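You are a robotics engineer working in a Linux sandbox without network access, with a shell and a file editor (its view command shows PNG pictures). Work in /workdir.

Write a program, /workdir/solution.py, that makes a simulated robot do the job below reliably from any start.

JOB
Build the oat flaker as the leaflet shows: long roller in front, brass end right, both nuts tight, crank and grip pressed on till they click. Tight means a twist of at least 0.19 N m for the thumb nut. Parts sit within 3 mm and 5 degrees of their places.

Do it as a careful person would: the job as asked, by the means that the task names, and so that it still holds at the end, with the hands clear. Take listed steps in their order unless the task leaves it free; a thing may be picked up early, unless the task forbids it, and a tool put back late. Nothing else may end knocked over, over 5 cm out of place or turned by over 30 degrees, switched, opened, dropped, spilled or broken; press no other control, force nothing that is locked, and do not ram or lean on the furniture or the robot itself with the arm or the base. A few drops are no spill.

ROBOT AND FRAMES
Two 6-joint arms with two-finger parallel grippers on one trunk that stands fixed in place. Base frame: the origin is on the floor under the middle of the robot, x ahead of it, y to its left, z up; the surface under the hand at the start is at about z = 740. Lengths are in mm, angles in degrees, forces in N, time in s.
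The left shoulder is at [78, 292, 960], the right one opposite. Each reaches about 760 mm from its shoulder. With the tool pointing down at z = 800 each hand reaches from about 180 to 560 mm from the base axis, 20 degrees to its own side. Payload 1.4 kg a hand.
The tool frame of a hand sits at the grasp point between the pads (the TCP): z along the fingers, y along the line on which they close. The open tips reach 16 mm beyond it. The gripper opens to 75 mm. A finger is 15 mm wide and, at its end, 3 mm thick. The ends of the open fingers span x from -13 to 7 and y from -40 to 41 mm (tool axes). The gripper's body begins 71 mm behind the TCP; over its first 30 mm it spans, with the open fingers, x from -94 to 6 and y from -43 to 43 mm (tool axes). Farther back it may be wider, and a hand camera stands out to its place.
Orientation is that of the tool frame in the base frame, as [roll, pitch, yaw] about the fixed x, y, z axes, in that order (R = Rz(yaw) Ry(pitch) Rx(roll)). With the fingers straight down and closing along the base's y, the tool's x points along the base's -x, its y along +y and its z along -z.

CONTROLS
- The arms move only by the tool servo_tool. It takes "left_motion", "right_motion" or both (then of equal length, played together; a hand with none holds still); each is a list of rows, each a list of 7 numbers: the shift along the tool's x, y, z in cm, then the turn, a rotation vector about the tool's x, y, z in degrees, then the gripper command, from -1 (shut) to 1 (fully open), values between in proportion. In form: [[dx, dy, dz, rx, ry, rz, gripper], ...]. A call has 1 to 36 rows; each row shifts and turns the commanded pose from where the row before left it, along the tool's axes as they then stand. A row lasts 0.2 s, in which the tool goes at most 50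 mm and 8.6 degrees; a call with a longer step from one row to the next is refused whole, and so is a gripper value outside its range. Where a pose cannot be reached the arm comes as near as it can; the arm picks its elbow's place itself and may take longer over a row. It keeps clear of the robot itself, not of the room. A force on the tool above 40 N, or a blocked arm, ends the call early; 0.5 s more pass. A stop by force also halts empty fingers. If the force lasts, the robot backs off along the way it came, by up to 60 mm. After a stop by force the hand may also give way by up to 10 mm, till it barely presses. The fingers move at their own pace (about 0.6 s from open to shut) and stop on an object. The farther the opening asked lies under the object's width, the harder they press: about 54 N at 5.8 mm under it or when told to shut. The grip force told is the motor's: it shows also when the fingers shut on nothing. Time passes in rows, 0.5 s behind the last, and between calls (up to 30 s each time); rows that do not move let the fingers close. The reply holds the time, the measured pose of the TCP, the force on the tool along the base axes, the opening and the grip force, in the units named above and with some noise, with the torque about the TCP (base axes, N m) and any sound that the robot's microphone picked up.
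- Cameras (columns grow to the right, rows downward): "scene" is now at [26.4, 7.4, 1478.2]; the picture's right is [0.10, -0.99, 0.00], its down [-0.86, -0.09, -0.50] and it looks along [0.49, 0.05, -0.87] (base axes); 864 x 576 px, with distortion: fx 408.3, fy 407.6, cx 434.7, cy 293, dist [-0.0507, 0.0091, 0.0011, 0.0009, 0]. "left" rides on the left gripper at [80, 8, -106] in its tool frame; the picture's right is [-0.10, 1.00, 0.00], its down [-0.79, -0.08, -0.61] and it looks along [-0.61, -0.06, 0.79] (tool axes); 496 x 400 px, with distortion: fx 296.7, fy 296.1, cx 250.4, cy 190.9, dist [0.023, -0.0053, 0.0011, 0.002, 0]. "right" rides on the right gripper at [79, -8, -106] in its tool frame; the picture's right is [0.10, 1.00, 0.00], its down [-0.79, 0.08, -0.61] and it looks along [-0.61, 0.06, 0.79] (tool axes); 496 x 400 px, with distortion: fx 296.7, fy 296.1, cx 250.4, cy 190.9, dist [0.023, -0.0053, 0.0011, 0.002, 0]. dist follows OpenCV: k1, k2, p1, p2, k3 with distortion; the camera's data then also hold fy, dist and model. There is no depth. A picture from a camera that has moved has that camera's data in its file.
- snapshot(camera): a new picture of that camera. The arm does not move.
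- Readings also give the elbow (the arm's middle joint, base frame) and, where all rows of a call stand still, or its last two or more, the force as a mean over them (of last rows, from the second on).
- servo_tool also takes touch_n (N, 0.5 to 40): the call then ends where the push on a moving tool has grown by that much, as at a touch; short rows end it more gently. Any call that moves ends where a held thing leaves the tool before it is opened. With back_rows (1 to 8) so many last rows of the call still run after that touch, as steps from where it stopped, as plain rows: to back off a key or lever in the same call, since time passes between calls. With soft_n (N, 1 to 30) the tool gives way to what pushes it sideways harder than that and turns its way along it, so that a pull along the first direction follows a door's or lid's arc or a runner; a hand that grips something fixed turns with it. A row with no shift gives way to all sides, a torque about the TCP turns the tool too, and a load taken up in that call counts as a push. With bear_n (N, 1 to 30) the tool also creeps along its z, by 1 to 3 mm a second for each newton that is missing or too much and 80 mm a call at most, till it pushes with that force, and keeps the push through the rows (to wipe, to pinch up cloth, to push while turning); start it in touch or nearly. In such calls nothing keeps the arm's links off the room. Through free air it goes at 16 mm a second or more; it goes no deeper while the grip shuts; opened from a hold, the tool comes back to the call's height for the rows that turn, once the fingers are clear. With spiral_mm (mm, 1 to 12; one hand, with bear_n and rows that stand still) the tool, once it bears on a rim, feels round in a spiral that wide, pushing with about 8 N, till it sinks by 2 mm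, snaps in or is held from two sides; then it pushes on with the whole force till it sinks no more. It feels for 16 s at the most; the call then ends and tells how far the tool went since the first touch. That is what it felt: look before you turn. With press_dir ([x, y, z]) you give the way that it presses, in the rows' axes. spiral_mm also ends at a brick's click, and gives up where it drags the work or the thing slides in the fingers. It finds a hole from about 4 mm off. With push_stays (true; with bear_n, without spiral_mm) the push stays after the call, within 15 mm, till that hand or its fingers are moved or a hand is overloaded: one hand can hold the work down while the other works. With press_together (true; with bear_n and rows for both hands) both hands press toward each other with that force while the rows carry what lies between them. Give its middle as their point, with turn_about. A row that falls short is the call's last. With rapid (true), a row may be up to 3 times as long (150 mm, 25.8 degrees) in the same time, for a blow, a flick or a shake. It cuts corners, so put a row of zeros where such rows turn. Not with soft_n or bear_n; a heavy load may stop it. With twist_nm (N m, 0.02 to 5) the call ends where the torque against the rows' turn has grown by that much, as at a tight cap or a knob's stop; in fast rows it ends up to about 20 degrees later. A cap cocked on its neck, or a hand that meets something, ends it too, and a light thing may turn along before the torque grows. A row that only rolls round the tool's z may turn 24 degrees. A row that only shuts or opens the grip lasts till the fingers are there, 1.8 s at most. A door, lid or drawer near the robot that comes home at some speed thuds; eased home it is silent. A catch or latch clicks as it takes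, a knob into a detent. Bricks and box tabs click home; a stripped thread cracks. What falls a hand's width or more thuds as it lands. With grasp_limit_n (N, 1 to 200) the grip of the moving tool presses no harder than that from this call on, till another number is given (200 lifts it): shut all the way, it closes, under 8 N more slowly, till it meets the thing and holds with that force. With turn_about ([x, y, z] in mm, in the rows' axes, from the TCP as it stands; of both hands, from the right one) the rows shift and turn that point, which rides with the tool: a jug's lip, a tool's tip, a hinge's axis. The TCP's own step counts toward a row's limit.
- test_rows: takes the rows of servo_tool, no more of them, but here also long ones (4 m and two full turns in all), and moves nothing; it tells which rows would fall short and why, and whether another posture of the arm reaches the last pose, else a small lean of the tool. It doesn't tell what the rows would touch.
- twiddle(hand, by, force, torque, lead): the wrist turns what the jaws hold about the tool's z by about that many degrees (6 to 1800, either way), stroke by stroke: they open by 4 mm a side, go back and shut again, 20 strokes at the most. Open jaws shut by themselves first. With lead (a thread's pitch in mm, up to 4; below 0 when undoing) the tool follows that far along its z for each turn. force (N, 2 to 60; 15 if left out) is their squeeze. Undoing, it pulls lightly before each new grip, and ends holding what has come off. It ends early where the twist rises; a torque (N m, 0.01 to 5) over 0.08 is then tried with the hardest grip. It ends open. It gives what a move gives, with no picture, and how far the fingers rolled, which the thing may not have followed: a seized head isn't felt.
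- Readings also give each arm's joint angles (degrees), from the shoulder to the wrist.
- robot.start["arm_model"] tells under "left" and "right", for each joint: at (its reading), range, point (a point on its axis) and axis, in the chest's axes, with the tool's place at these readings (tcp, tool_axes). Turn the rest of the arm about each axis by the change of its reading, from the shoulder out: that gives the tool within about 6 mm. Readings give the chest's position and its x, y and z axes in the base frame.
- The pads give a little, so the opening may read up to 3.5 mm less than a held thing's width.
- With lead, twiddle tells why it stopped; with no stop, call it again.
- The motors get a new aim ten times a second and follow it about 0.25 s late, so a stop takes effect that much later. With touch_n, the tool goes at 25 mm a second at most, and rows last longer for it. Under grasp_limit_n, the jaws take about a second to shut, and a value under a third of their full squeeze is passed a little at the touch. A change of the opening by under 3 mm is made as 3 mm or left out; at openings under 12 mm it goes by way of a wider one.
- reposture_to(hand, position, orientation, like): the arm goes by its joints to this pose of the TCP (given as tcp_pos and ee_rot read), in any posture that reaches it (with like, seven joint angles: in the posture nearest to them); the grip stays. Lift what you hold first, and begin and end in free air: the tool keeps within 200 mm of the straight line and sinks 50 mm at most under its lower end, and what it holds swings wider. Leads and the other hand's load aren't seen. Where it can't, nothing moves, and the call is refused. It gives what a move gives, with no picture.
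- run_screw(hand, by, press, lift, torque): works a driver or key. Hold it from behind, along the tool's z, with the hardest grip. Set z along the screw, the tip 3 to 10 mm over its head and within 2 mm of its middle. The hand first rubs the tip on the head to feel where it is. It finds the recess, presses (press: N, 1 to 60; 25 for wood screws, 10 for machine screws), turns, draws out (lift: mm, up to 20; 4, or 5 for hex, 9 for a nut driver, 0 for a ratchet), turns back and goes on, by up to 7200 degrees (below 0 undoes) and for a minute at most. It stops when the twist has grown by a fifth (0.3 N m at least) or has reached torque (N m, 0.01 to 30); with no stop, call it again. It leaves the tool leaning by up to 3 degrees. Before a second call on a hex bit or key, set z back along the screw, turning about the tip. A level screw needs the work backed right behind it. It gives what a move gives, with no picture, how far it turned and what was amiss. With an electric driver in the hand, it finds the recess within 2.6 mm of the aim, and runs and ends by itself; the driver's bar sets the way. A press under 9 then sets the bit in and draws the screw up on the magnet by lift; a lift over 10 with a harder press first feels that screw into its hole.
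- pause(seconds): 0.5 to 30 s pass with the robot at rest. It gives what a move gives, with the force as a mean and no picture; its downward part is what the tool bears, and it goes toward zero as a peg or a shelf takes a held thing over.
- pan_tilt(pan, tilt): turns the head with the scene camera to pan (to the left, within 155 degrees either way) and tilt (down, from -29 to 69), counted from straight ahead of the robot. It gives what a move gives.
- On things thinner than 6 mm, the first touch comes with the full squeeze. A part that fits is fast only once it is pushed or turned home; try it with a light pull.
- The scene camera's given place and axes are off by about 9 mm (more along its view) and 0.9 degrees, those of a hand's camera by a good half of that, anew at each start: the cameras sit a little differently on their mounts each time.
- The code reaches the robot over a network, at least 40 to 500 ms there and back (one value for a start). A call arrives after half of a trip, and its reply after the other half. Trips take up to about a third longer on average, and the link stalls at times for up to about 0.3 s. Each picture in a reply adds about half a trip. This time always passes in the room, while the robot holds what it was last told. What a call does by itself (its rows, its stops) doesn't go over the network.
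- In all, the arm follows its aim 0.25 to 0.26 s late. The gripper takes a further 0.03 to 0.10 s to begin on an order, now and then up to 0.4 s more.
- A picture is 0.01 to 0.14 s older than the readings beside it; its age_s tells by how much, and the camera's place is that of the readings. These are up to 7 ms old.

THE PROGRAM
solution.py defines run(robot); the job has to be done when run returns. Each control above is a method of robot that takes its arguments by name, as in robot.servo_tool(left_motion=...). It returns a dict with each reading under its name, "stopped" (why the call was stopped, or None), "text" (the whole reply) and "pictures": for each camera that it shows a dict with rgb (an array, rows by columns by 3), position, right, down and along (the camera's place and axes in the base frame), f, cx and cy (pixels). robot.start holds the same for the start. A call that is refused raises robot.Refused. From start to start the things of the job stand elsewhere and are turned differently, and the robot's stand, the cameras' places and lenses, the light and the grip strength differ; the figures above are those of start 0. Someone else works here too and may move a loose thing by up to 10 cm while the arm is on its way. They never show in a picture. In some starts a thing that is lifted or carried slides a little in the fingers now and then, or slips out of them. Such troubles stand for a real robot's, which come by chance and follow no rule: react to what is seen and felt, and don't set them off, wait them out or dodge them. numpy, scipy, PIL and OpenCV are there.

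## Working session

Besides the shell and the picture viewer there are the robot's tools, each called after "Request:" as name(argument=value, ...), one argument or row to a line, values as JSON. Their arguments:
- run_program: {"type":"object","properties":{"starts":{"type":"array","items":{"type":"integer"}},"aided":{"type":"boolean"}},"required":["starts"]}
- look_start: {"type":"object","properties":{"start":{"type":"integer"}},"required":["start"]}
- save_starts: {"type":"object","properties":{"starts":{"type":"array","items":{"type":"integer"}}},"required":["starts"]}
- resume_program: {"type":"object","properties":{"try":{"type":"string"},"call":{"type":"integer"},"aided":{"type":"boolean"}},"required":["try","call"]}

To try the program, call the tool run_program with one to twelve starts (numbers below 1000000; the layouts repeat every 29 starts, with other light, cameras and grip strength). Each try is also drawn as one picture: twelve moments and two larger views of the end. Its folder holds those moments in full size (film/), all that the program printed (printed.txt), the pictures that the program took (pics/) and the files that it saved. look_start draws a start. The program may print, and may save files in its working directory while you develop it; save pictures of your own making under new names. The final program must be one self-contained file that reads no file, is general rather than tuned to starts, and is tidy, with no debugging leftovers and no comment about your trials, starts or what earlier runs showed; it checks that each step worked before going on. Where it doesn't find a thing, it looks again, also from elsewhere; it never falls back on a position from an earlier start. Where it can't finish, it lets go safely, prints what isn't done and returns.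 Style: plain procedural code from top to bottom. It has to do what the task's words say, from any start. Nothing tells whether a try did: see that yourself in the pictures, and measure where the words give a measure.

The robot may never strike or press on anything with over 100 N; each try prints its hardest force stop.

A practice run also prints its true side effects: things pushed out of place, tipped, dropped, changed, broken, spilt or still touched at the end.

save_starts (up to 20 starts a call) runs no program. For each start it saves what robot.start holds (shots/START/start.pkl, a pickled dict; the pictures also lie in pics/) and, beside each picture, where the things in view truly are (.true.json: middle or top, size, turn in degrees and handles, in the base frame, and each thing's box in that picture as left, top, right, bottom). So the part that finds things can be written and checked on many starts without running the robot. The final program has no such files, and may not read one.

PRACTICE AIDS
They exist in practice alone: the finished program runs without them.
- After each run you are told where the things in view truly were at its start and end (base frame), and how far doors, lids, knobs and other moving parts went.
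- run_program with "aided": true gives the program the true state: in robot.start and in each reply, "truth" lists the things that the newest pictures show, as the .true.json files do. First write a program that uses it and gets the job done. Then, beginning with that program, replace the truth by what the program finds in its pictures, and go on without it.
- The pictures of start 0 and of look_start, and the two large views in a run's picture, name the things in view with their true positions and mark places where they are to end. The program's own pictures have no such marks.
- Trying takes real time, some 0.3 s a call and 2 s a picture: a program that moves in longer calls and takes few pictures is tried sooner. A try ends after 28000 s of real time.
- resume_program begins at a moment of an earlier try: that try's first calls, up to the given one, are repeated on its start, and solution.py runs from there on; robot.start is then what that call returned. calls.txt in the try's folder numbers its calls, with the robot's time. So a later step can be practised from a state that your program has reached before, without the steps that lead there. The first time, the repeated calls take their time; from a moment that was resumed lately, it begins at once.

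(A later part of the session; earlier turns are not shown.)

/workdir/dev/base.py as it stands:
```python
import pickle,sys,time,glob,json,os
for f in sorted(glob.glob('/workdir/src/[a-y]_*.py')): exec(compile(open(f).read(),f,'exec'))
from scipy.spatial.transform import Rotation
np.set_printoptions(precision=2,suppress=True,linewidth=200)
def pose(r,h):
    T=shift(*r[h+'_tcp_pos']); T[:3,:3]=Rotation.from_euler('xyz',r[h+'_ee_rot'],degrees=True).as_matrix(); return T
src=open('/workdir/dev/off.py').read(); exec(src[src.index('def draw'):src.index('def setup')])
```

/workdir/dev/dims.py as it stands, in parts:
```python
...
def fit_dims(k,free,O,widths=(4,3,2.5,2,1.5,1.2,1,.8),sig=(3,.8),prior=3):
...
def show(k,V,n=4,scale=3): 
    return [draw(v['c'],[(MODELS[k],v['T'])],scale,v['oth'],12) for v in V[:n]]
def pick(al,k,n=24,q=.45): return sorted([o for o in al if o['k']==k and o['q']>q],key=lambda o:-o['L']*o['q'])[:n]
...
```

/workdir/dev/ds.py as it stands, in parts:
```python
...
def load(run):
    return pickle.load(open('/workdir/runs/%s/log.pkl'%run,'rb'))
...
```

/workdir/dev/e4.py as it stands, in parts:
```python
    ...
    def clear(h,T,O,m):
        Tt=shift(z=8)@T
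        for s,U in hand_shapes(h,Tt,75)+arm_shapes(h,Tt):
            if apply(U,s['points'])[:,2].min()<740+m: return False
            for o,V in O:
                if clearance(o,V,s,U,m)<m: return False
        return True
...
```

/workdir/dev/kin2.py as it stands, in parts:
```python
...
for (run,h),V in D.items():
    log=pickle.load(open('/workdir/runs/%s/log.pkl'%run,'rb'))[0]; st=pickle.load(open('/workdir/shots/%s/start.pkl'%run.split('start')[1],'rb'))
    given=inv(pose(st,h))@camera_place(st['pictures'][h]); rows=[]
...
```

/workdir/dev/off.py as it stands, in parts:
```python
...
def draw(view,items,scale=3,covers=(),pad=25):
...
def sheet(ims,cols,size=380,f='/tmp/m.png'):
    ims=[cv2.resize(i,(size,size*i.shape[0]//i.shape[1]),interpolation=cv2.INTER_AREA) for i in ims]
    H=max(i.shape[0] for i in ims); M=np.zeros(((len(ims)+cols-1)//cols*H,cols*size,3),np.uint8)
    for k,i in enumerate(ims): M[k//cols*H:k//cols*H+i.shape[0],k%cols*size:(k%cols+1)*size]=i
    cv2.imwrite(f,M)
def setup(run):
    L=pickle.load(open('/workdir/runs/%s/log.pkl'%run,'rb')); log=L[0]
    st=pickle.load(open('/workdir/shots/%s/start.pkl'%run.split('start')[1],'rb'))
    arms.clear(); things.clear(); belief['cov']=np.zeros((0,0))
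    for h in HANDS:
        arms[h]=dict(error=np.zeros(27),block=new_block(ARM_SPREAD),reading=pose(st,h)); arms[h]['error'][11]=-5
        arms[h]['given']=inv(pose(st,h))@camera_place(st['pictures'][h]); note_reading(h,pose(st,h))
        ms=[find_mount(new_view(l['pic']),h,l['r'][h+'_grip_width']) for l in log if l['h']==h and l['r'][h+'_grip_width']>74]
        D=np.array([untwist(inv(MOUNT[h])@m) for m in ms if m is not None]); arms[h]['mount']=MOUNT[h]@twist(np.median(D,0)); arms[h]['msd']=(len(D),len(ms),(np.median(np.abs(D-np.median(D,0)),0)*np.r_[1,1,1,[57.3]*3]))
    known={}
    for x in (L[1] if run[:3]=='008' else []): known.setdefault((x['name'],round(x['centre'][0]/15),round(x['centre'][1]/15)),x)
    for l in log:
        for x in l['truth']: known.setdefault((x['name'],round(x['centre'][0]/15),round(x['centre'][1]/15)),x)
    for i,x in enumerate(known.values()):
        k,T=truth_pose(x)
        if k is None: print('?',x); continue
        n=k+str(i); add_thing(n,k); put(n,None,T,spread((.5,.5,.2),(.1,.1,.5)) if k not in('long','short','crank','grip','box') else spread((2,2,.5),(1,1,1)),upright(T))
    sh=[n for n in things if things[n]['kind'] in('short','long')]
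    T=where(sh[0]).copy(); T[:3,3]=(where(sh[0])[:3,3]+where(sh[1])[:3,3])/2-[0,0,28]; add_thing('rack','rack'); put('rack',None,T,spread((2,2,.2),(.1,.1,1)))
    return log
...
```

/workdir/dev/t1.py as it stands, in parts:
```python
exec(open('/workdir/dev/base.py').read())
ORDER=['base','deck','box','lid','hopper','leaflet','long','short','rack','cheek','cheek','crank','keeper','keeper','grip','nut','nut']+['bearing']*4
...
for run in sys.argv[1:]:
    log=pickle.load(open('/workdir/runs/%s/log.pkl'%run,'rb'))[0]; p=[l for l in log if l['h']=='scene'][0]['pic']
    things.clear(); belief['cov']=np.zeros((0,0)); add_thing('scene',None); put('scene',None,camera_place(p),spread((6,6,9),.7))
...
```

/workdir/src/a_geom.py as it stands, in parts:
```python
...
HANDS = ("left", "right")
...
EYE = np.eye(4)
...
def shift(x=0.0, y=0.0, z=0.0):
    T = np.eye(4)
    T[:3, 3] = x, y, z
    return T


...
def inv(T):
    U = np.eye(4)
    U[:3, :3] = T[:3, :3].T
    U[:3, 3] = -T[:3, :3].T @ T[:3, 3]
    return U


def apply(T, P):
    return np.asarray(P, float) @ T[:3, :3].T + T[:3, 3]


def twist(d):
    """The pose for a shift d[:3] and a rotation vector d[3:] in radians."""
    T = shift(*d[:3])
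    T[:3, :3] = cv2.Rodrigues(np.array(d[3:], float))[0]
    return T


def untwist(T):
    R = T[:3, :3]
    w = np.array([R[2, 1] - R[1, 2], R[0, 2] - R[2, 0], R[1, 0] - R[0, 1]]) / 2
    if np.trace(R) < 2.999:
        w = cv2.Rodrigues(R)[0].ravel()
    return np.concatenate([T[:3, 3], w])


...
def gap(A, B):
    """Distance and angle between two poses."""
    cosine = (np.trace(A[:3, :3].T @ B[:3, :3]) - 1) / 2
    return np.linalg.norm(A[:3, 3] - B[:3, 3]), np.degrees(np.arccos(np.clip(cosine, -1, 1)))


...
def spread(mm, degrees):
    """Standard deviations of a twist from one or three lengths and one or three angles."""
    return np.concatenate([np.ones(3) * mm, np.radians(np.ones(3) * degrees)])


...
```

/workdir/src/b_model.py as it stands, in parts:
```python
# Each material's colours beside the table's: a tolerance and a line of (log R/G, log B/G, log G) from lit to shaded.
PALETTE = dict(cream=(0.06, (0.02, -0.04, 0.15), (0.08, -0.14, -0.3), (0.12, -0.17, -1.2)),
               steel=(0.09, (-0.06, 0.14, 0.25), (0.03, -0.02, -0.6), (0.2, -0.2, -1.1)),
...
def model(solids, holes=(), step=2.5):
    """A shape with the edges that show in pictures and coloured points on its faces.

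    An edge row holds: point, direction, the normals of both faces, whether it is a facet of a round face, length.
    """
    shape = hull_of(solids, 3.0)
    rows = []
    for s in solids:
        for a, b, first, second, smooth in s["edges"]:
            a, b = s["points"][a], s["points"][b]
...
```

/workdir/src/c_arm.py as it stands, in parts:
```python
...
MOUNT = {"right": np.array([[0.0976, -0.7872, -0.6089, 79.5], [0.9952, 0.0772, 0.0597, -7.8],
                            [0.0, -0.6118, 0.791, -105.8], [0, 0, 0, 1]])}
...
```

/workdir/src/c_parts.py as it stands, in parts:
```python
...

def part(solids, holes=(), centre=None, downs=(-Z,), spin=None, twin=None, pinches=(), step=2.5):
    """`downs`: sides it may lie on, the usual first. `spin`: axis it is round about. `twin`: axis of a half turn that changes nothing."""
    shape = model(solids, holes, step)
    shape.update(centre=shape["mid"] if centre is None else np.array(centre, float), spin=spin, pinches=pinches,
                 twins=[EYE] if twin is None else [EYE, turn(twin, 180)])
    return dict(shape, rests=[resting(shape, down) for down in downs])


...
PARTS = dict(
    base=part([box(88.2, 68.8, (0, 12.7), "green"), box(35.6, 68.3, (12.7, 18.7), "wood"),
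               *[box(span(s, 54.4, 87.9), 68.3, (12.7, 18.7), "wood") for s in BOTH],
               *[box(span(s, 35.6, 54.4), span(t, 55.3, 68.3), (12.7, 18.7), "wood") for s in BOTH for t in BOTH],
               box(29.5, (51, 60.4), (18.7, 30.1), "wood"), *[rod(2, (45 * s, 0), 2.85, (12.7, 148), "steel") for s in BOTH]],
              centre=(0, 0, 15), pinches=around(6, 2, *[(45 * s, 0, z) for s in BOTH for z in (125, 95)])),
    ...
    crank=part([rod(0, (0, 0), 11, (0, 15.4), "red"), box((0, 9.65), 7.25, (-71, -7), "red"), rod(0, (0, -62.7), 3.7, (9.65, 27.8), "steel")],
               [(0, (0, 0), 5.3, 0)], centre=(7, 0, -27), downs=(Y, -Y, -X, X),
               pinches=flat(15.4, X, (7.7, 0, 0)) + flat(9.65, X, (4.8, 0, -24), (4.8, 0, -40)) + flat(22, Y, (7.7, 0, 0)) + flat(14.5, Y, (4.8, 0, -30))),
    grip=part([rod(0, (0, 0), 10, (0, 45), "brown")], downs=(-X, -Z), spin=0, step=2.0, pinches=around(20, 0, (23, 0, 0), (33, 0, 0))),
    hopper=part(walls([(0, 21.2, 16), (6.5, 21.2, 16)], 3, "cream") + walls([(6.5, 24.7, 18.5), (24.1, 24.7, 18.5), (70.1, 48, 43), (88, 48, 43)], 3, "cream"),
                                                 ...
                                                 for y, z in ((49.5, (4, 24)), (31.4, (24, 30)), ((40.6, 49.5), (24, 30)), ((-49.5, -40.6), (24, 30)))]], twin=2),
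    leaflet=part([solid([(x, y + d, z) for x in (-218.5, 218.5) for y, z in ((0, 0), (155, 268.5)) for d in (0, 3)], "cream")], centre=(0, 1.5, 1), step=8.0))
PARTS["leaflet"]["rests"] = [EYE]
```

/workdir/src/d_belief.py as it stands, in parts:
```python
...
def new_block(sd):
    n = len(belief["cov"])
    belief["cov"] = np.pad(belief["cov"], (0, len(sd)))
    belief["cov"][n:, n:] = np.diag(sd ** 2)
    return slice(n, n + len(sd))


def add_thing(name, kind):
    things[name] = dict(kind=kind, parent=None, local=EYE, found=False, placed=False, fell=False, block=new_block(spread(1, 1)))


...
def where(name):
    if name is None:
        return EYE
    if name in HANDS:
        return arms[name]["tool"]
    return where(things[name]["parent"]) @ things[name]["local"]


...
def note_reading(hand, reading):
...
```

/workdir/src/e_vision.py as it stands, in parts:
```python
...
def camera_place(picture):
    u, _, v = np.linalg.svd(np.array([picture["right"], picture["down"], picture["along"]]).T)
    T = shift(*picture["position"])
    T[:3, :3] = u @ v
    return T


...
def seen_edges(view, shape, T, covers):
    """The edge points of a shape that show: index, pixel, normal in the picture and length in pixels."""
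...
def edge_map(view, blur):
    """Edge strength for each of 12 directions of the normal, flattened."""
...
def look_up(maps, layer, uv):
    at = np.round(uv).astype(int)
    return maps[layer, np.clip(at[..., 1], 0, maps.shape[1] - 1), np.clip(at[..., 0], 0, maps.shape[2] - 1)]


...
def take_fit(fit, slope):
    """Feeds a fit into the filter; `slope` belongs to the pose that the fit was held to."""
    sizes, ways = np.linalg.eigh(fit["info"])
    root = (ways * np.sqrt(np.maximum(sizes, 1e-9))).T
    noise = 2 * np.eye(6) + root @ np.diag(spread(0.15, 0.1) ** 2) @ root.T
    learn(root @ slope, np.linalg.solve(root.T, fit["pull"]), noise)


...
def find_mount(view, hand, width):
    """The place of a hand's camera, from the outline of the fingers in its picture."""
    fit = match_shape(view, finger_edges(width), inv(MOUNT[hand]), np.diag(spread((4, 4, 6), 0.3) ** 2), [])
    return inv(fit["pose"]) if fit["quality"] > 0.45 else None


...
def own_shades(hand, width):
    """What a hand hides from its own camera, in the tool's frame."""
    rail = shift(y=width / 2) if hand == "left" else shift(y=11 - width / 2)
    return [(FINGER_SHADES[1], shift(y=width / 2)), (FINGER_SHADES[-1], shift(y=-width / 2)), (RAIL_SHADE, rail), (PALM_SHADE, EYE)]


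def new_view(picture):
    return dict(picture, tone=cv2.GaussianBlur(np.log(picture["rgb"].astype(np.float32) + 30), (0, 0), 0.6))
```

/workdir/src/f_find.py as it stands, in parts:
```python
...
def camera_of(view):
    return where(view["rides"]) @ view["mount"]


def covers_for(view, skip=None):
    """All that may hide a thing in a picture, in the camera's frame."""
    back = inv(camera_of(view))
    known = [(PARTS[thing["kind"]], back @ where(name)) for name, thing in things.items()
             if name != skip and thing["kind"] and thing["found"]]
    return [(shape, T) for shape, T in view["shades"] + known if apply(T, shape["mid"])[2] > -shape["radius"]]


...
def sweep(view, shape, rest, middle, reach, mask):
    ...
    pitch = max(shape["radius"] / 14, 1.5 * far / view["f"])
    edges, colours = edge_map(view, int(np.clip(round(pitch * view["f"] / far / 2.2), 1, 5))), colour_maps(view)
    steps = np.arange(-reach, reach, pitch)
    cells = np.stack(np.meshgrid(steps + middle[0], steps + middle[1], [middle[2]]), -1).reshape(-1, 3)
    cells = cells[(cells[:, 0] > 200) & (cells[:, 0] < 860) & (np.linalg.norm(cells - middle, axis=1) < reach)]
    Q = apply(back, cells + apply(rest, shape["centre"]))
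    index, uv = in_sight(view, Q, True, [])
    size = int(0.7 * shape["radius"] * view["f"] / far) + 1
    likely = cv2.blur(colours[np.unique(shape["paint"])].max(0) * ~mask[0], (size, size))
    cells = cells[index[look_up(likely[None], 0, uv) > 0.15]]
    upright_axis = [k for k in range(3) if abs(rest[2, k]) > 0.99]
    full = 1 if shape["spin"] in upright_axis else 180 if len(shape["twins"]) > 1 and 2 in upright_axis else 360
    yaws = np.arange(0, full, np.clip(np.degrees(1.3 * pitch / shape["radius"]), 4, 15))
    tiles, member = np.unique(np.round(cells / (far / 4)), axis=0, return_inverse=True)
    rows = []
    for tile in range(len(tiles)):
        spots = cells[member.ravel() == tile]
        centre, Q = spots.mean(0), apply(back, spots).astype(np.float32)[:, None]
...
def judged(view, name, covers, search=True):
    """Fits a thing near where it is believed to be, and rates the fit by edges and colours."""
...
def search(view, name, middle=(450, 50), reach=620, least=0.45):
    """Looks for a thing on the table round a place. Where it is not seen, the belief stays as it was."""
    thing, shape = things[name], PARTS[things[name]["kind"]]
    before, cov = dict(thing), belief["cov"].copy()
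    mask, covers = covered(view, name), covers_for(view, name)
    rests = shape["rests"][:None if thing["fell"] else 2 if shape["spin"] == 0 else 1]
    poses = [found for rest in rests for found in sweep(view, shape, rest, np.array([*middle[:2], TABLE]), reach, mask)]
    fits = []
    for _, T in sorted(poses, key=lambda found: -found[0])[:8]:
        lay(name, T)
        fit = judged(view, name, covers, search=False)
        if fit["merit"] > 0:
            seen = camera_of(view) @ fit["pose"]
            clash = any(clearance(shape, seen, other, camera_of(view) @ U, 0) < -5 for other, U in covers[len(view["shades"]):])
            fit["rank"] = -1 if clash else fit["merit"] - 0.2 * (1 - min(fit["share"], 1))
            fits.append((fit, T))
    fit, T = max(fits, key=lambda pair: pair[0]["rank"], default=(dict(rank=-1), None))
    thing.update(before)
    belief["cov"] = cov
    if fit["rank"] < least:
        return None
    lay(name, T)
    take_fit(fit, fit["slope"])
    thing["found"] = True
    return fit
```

View /tmp/m.png

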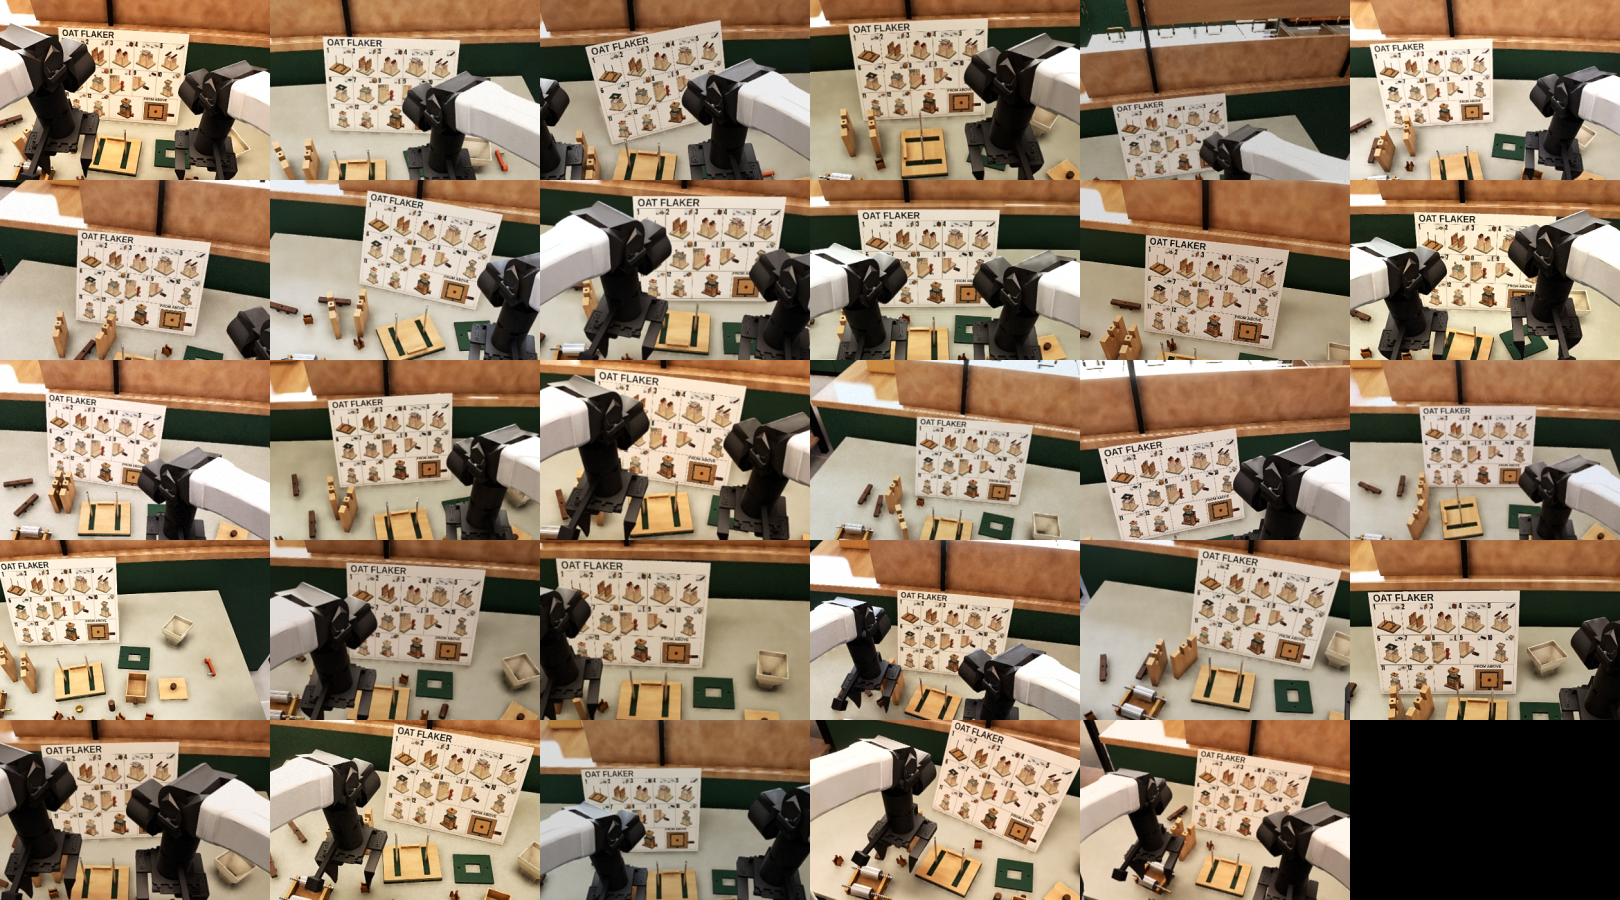

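```bash
cd /workdir && python - <<'E'
s=open('src/c_parts.py').read()
s=s.replace('''for x in (-218.5, 218.5) for y, z in ((0, 0), (155, 268.5)) for d in (0, 3)], "cream")], centre=(0, 1.5, 1), step=8.0))
PARTS["leaflet"]["rests"] = [EYE]''','''for x in (-210, 210) for y, z in ((0, 0), (148, 258)) for d in (0, 3)], "paper")], step=8.0))
PARTS["leaflet"]["rests"] = [shift(y=-75)]''')
s=s.replace('downs=(Y, -Y, -X, X),','downs=(-Y, Y, -X, X), usual=2,').replace('downs=(-X, -Z), spin=0,','downs=(-X, -Z), usual=2, spin=0,')
s=s.replace('downs=(-Z,), spin=None','downs=(-Z,), usual=1, spin=None').replace('spin=spin, pinches=pinches,','usual=usual, spin=spin, pinches=pinches,')
s=s.replace('''"""`downs`: sides it may lie on, the usual first. `spin`: axis it is round about. `twin`: axis of a half turn that changes nothing."""''','''"""A part's shape with the sides it can lie on (`downs`, of which the first `usual` are likely),
    the axis it is round about (`spin`) and the axis of a half turn that changes nothing (`twin`)."""''')
open('src/c_parts.py','w').write(s)
s=open('src/b_model.py').read()
s=s.replace('''PALETTE = dict(cream''','''PALETTE = dict(paper=(0.12, (-0.05, 0.1, 0.35), (0.05, -0.05, -0.1), (0.1, -0.1, -1.0)),
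               cream''')
open('src/b_model.py','w').write(s)
s=open('src/f_find.py').read()
s=s.replace('''    likely = cv2.blur(colours[np.unique(shape["paint"])].max(0) * ~mask[0], (size, size))
    cells = cells[index[look_up(likely[None], 0, uv) > 0.15]]''','''    paints, counts = np.unique(shape["paint"], return_counts=True)
    likely = cv2.blur(np.tensordot(counts / counts.sum(), colours[paints], 1) * ~mask[0], (size, size))
    busy = cv2.blur((edge_map(view, 1).max(0) > 0.4) * ~mask[0] * 1.0, (2 * size, 2 * size))
    cells = cells[index[(look_up(likely[None], 0, uv) > 0.12) & (look_up(busy[None], 0, uv) > min(0.12, 2.0 / size))]]''')
s=s.replace('''[:None if thing["fell"] else 2 if shape["spin"] == 0 else 1]''','''[:None if thing["fell"] else shape["usual"]]''')
open('src/f_find.py','w').write(s)
E
cat > dev/t2.py <<'E'
exec(open('/workdir/dev/base.py').read())
ORDER=['base','deck','box','lid','leaflet','hopper','long','short','rack','cheek','cheek','crank','keeper','keeper','grip','nut','nut']+['bearing']*4
ims=[]; al=[]
for run in sys.argv[1:]:
    L=pickle.load(open('/workdir/runs/%s/log.pkl'%run,'rb')); log=L[0]; p=[l for l in log if l['h']=='scene'][0]['pic']
    st=pickle.load(open('/workdir/shots/%s/start.pkl'%run.split('start')[1],'rb'))
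    things.clear(); arms.clear(); belief.update(cov=np.zeros((0,0)),white={})
    for h in HANDS:
        arms[h]=dict(error=ARM_USUAL.copy(),block=new_block(ARM_SPREAD),reading=pose(st,h)); note_reading(h,pose(st,h))
        arms[h]['given']=inv(pose(st,h))@camera_place(st['pictures'][h])
        ms=[find_mount(new_view(l['pic']),h,l['r'][h+'_grip_width']) for l in [l for l in log if l['h']==h and l['r'][h+'_grip_width']>74][:5]]
        D=np.array([untwist(inv(MOUNT[h])@m) for m in ms if m is not None]); arms[h]['mount']=MOUNT[h]@twist(np.median(D,0))
    add_thing('scene',None); put('scene',None,camera_place(p),spread((6,6,9),.7))
    v=new_view(p); v.update(rides='scene',mount=EYE,shades=[]); out=[]; t0=time.time()
    for i,k in enumerate(ORDER):
        n=k+str(i); add_thing(n,k); t=time.time(); f=search(v,n,least=.2)
        out.append('%s %s%s'%(k[:4],'-' if f is None else '%.2f'%(f['rank']),' %.1fs'%(time.time()-t) if time.time()-t>1 else ''))
    print(run,'%.0fs'%(time.time()-t0),' | '.join(out))
    ims.append(draw(v,[(PARTS[t['kind']],inv(camera_of(v))@where(n)) for n,t in things.items() if t['found']],2,pad=None)[100:900,260:1500])
    first={n:where(n).copy() for n in things}; out=[]; t0=time.time()
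    for i,l in enumerate(log):
        h=l['h']
        if h=='scene': continue
        note_reading(h,camera_place(l['pic'])@inv(arms[h]['given'])); v=new_view(l['pic']); w=l['r'][h+'_grip_width']
        v.update(rides=h,mount=arms[h]['mount'],shades=[(s,inv(arms[h]['mount'])@U) for s,U in own_shades(h,w)])
        size={}
        for n,t in things.items():
            T=inv(camera_of(v))@where(n)
            if t['found'] and t['kind']!='leaflet' and np.linalg.norm(T[:3,3])<400: size[n]=seen_edges(v,PARTS[t['kind']],T,covers_for(v,n))[3].sum()
        for n in sorted(size,key=lambda n:-size[n]):
            if size[n]<120: continue
            f=judged(v,n,covers_for(v,n))
            if f['merit']>.45: take_fit(f,f['slope'])
            out.append(dict(run=run,i=i,n=n,k=things[n]['kind'],q=f['quality'],c=f.get('colour',0),m=f['merit'],L=f['length'],strain=f.get('strain',0)))
        for o in out:
            if o['i']==i: o.update(T=inv(camera_of(v))@where(o['n']),h=h,w=w,mount=arms[h]['mount'],cov=[(t['kind'],inv(camera_of(v))@where(m)) for m,t in things.items() if m!=o['n'] and t['found'] and t['kind']!='leaflet'])
    al+=out
    print('  hand %.0fs'%(time.time()-t0),' '.join('%s q%.2f c%.2f %d/%d'%(k[:4],*[np.median([o[x] for o in out if o['k']==k]) for x in 'qc'],sum(o['k']==k and o['m']>.45 for o in out),sum(o['k']==k for o in out)) for k in PARTS if any(o['k']==k for o in out)),'strain',np.percentile([o['strain'] for o in out if o['m']>.45],[50,90]))
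    print('  moved',' '.join('%s %.0f/%.0f'%(n[:4],*gap(first[n],where(n))) for n in things))
    if run[:3]=='008': print('  vs truth',' '.join('%s %.1f'%(x['name'].split()[-1][:4],min(np.linalg.norm(apply(where(n),PARTS[t['kind']]['mid'])[:2]-x['centre'][:2]) for n,t in things.items() if t['kind'])) for x in L[1]))
sheet(ims,1 if len(ims)<3 else 2,1240 if len(ims)<3 else 800); pickle.dump(al,open('/tmp/al_%s.pkl'%sys.argv[1][:3],'wb'))
E
export OMP_NUM_THREADS=1 OPENBLAS_NUM_THREADS=1; (python dev/t2.py 008_start0 008_start2 008_start9 > /tmp/o1 2>&1 &  sleep 20; python dev/t2.py 006_start1 006_start11 006_start24; wait); cat /tmp/o1
```

```text
006_start1 17s base 0.78 1.5s | deck 0.88 | box 0.81 1.0s | lid 0.68 | leaf 0.40 1.5s | hopp 0.66 2.0s | long 0.76 4.0s | shor 0.69 2.2s | rack 0.41 | chee 0.77 | chee 0.71 | cran 0.80 | keep 0.89 | keep 0.78 | grip 0.70 | nut 0.83 | nut 0.81 | bear 0.73 | bear 0.72 | bear 0.68 | bear 0.63
  hand 4s base q0.67 c0.84 11/11 chee q0.65 c0.83 5/5 bear q0.62 c0.88 24/26 shor q0.57 c0.83 2/2 deck q0.85 c0.96 6/6 nut q0.74 c0.72 8/9 grip q0.61 c0.81 8/8 rack q0.76 c0.72 1/1 strain [1.53 6.06]
  moved scen 3/0 base 2/0 deck 2/1 box2 2/0 lid3 3/0 leaf 1/0 hopp 2/0 long 2/0 shor 3/1 rack 2/1 chee 2/0 chee 2/0 cran 3/0 keep 3/0 keep 2/0 grip 2/1 nut1 2/1 nut1 2/0 bear 2/1 bear 2/1 bear 2/1 bear 2/2
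006_start11 15s base 0.48 1.2s | deck 0.80 | box 0.76 1.0s | lid 0.60 | leaf 0.55 1.3s | hopp 0.64 1.6s | long 0.72 3.2s | shor 0.66 2.0s | rack 0.44 | chee 0.83 | chee 0.75 | cran 0.82 | keep 0.89 | keep 0.82 | grip 0.59 | nut 0.91 | nut 0.72 | bear 0.67 | bear 0.66 | bear 0.62 | bear 0.62
  hand 4s base q0.60 c0.81 7/12 chee q0.71 c0.93 5/5 bear q0.40 c0.77 3/8 shor q0.27 c0.93 0/1 long q0.70 c0.91 3/4 keep q0.80 c0.94 5/6 deck q0.94 c0.97 5/5 nut q0.78 c0.73 6/7 cran q0.78 c0.83 3/3 grip q0.58 c0.88 3/7 rack q0.47 c0.67 0/1 strain [1.91 7.21]
  moved scen 3/0 base 1/1 deck 1/0 box2 0/0 lid3 0/0 leaf 1/0 hopp 0/0 long 1/1 shor 1/0 rack 1/0 chee 1/0 chee 1/0 cran 1/1 keep 1/0 keep 1/0 grip 1/0 nut1 0/0 nut1 1/1 bear 1/2 bear 1/1 bear 1/0 bear 1/0
006_start24 14s base 0.76 1.2s | deck 0.82 | box 0.82 1.0s | lid 0.64 | leaf 0.64 1.3s | hopp 0.63 1.6s | long 0.70 3.1s | shor 0.69 1.9s | rack 0.46 | chee 0.75 | chee 0.75 | cran 0.77 | keep 0.79 | keep 0.72 | grip 0.66 | nut 0.84 | nut 0.68 | bear 0.71 | bear 0.68 | bear 0.62 | bear 0.59
  hand 3s base q0.74 c0.85 12/12 chee q0.79 c0.93 6/6 bear q0.71 c0.84 30/32 shor q0.68 c0.84 1/1 long q0.58 c0.91 3/3 deck q0.95 c0.96 3/3 nut q0.84 c0.76 10/10 cran q0.81 c0.89 6/6 grip q0.50 c0.82 5/7 box q0.82 c0.94 4/4 rack q0.71 c0.58 1/1 strain [1.04 4.61]
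  moved scen 3/0 base 2/1 deck 1/0 box2 2/0 lid3 2/0 leaf 0/0 hopp 2/0 long 3/0 shor 3/0 rack 3/1 chee 3/0 chee 2/0 cran 3/0 keep 2/0 keep 3/0 grip 1/1 nut1 2/0 nut1 2/1 bear 2/0 bear 2/1 bear 2/1 bear 2/1
008_start0 19s base 0.58 1.6s | deck 0.93 | box 0.75 1.2s | lid 0.64 | leaf 0.40 1.4s | hopp 0.66 1.9s | long 0.75 4.1s | shor 0.64 2.7s | rack 0.46 | chee 0.75 | chee 0.69 | cran 0.72 | keep 0.90 | keep 0.83 | grip 0.61 | nut 0.84 | nut 0.76 | bear 0.73 | bear 0.66 | bear 0.66 | bear 0.72
  hand 9s base q0.68 c0.68 9/14 chee q0.79 c0.93 26/26 bear q0.69 c0.89 42/42 shor q0.66 c0.77 15/16 long q0.69 c0.77 14/15 keep q0.83 c0.84 17/19 deck q0.90 c0.80 16/16 nut q0.77 c0.85 12/12 cran q0.74 c0.86 8/8 grip q0.52 c0.53 0/5 hopp q0.64 c0.75 13/16 lid q0.68 c0.92 14/15 box q0.80 c0.80 14/15 rack q0.57 c0.65 7/16 strain [1.73 7.89]
  moved scen 4/0 base 0/0 deck 1/0 box2 1/0 lid3 2/0 leaf 1/0 hopp 1/1 long 3/1 shor 3/0 rack 4/1 chee 3/0 chee 2/0 cran 1/1 keep 4/0 keep 4/0 grip 1/0 nut1 2/1 nut1 2/0 bear 2/1 bear 3/1 bear 2/1 bear 2/2
  vs truth base 11.3 chee 11.4 keep 13.1 bear 8.5 bear 6.9 chee 10.5 keep 11.4 bear 8.2 bear 9.1 roll 9.2 roll 9.6 deck 12.6 hopp 12.6 lid 11.6 box 10.5 nut 8.0
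008_start2 15s base 0.77 1.3s | deck 0.85 | box 0.83 | lid 0.66 | leaf 0.64 1.2s | hopp 0.63 1.5s | long 0.75 3.7s | shor 0.74 2.2s | rack 0.44 | chee 0.82 | chee 0.78 | cran 0.82 | keep 0.84 | keep 0.80 | grip 0.59 | nut 0.83 | nut 0.78 | bear 0.67 | bear 0.67 | bear 0.62 | bear 0.60
  hand 11s base q0.66 c0.68 10/17 chee q0.19 c0.39 0/28 bear q0.15 c0.11 7/32 shor q0.41 c0.71 3/14 long q0.16 c0.68 3/13 keep q0.15 c0.25 1/27 deck q0.88 c0.84 19/20 nut q0.72 c0.80 9/9 cran q0.73 c0.84 16/17 grip q0.45 c0.78 1/3 hopp q0.68 c0.91 6/8 lid q0.56 c0.82 9/10 box q0.79 c0.86 17/17 rack q0.21 c0.20 0/16 strain [ 2.72 11.33]
  moved scen 4/0 base 2/1 deck 2/0 box2 2/0 lid3 5/0 leaf 1/0 hopp 3/0 long 2/0 shor 2/0 rack 2/0 chee 2/0 chee 2/0 cran 3/1 keep 3/0 keep 2/1 grip 3/0 nut1 2/0 nut1 2/1 bear 3/1 bear 2/0 bear 2/0 bear 2/3
  vs truth base 23.8 chee 26.4 keep 29.4 bear 24.5 chee 27.4 keep 31.9 bear 24.9 bear 26.7 roll 27.5 roll 27.9 deck 20.1 lid 13.9 box 18.6 nut 22.7 nut 22.0 arm 16.9 bear 29.2 hopp 20.3
008_start9 18s base 0.78 1.1s | deck 0.93 | box 0.85 1.0s | lid 0.67 | leaf 0.44 1.4s | hopp 0.64 1.8s | long 0.78 3.6s | shor 0.74 2.4s | rack 0.45 | chee 0.79 | chee 0.72 | cran 0.73 | keep 0.80 | keep 0.74 | grip 0.73 1.2s | nut 0.87 | nut 0.79 | bear 0.53 | bear 0.65 | bear 0.62 | bear 0.54
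  hand 8s base q0.71 c0.80 18/19 chee q0.76 c0.92 33/33 bear q0.60 c0.88 27/39 shor q0.59 c0.77 12/13 long q0.65 c0.81 16/16 keep q0.76 c0.66 10/10 deck q0.88 c0.90 15/15 nut q0.72 c0.78 16/16 cran q0.71 c0.90 8/8 grip q0.47 c0.60 1/9 hopp q0.59 c0.90 12/12 lid q0.58 c0.88 9/11 box q0.75 c0.82 14/14 rack q0.49 c0.58 3/17 strain [2.2  7.94]
  moved scen 2/0 base 1/0 deck 1/0 box2 2/0 lid3 4/1 leaf 2/0 hopp 4/0 long 2/0 shor 2/1 rack 2/2 chee 1/0 chee 1/0 cran 3/1 keep 2/0 keep 1/0 grip 1/1 nut1 1/2 nut1 1/1 bear 2/0 bear 1/0 bear 1/2 bear 1/0
  vs truth base 0.8 chee 1.5 keep 2.4 bear 0.3 bear 1.8 chee 1.9 keep 2.5 bear 54.0 bear 115.1 roll 2.0 roll 1.9 deck 0.7 hopp 0.8 lid 0.5 box 0.7 nut 1.0
```

```bash
cd /workdir && cp /tmp/m.png /tmp/m1.png && cat > /tmp/v.py <<'E'
exec(open('/workdir/dev/dims.py').read())
al=pickle.load(open('/tmp/al_008.pkl','rb'))+pickle.load(open('/tmp/al_006.pkl','rb'))
al=[o for o in al if o['run']!='008_start2']
O=pick(al,'grip',20,.3); V=fit_dims('grip',['r','L'],O,sig=(1,.5),widths=(5,4,3,2,1.5,1,.8))
ims=show('grip',V,4)
O=pick(al,'rack',20,.4); V=fit_dims('rack',['X','Y','z','a','b','f','H','c','w'],O,widths=(8,6,5,4,3,2,1.5,1,.8),sig=(2,.6),prior=5)
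ims+=show('rack',V,8,2); sheet(ims,4)
E
export OMP_NUM_THREADS=1 OPENBLAS_NUM_THREADS=1; python /tmp/v.py
```

```text
grip r=10.57(0.04) L=46.90(0.14) | q 0.85 n 20
rack X=51.55(0.11) Y=50.21(0.10) z=4.08(0.08) a=40.69(0.09) b=50.57(0.10) f=29.47(0.19) H=29.82(0.10) c=36.01(0.09) w=3.29(0.05) | q 0.64 n 20
```

View /tmp/m1.png

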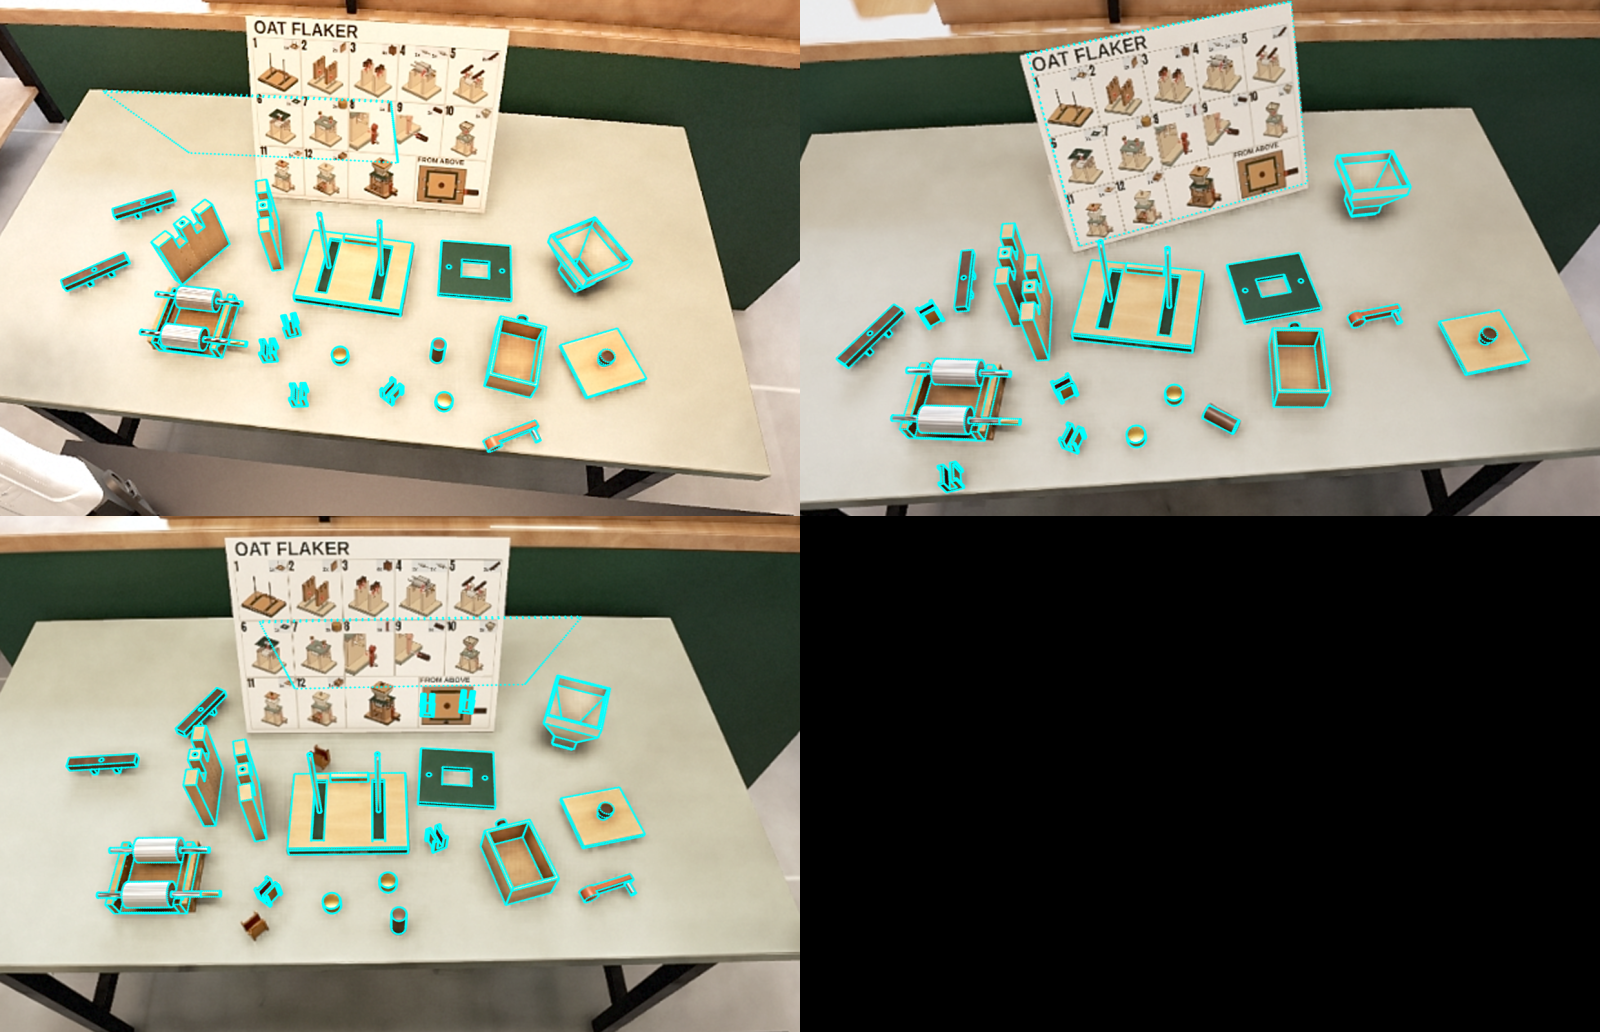

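View /tmp/m.png

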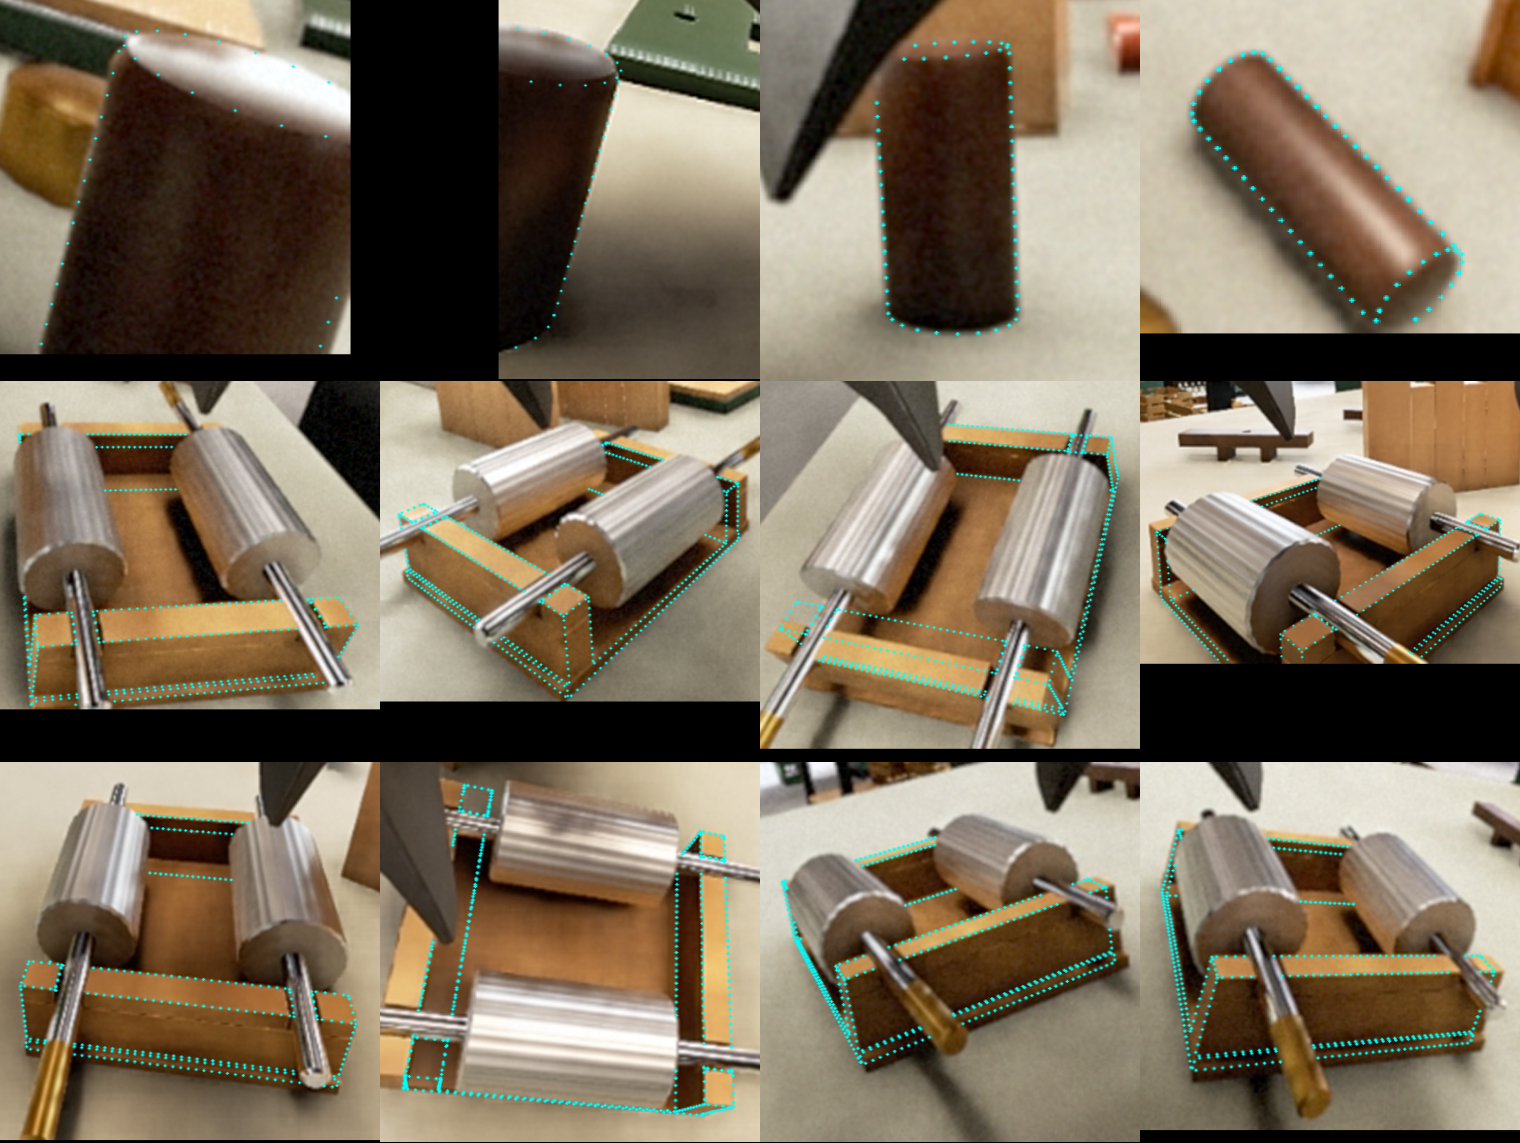

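```bash
cd /workdir && cat > /tmp/v.py <<'E'
exec(open('/workdir/dev/dims.py').read())
al=pickle.load(open('/tmp/al_008.pkl','rb'))+pickle.load(open('/tmp/al_006.pkl','rb'))
al=[o for o in al if o['run']!='008_start2']
O=pick(al,'rack',24,.4)
for o in O:
    R=[T[:3,3] for k,T in o['cov'] if k in('short','long')]; d=apply(inv(o['T']),np.mean(R,0)); o['T']=o['T']@shift(d[0],d[1])
PAR['rack'].update(X=57,a=45,b=55,Y=50,f=24,H=30,w=4.5)
V=fit_dims('rack',['X','Y','z','a','b','H','c','w'],O,widths=(8,6,5,4,3,2,1.5,1,.8),sig=(2,.6),prior=5)
sheet(show('rack',V,8,2),4)
E
export OMP_NUM_THREADS=1 OPENBLAS_NUM_THREADS=1; python /tmp/v.py
```

```text
rack X=58.29(0.10) Y=50.16(0.09) z=5.76(0.06) a=45.42(0.08) b=55.30(0.09) H=30.71(0.07) c=35.27(0.07) w=4.18(0.03) | q 0.80 n 24
```

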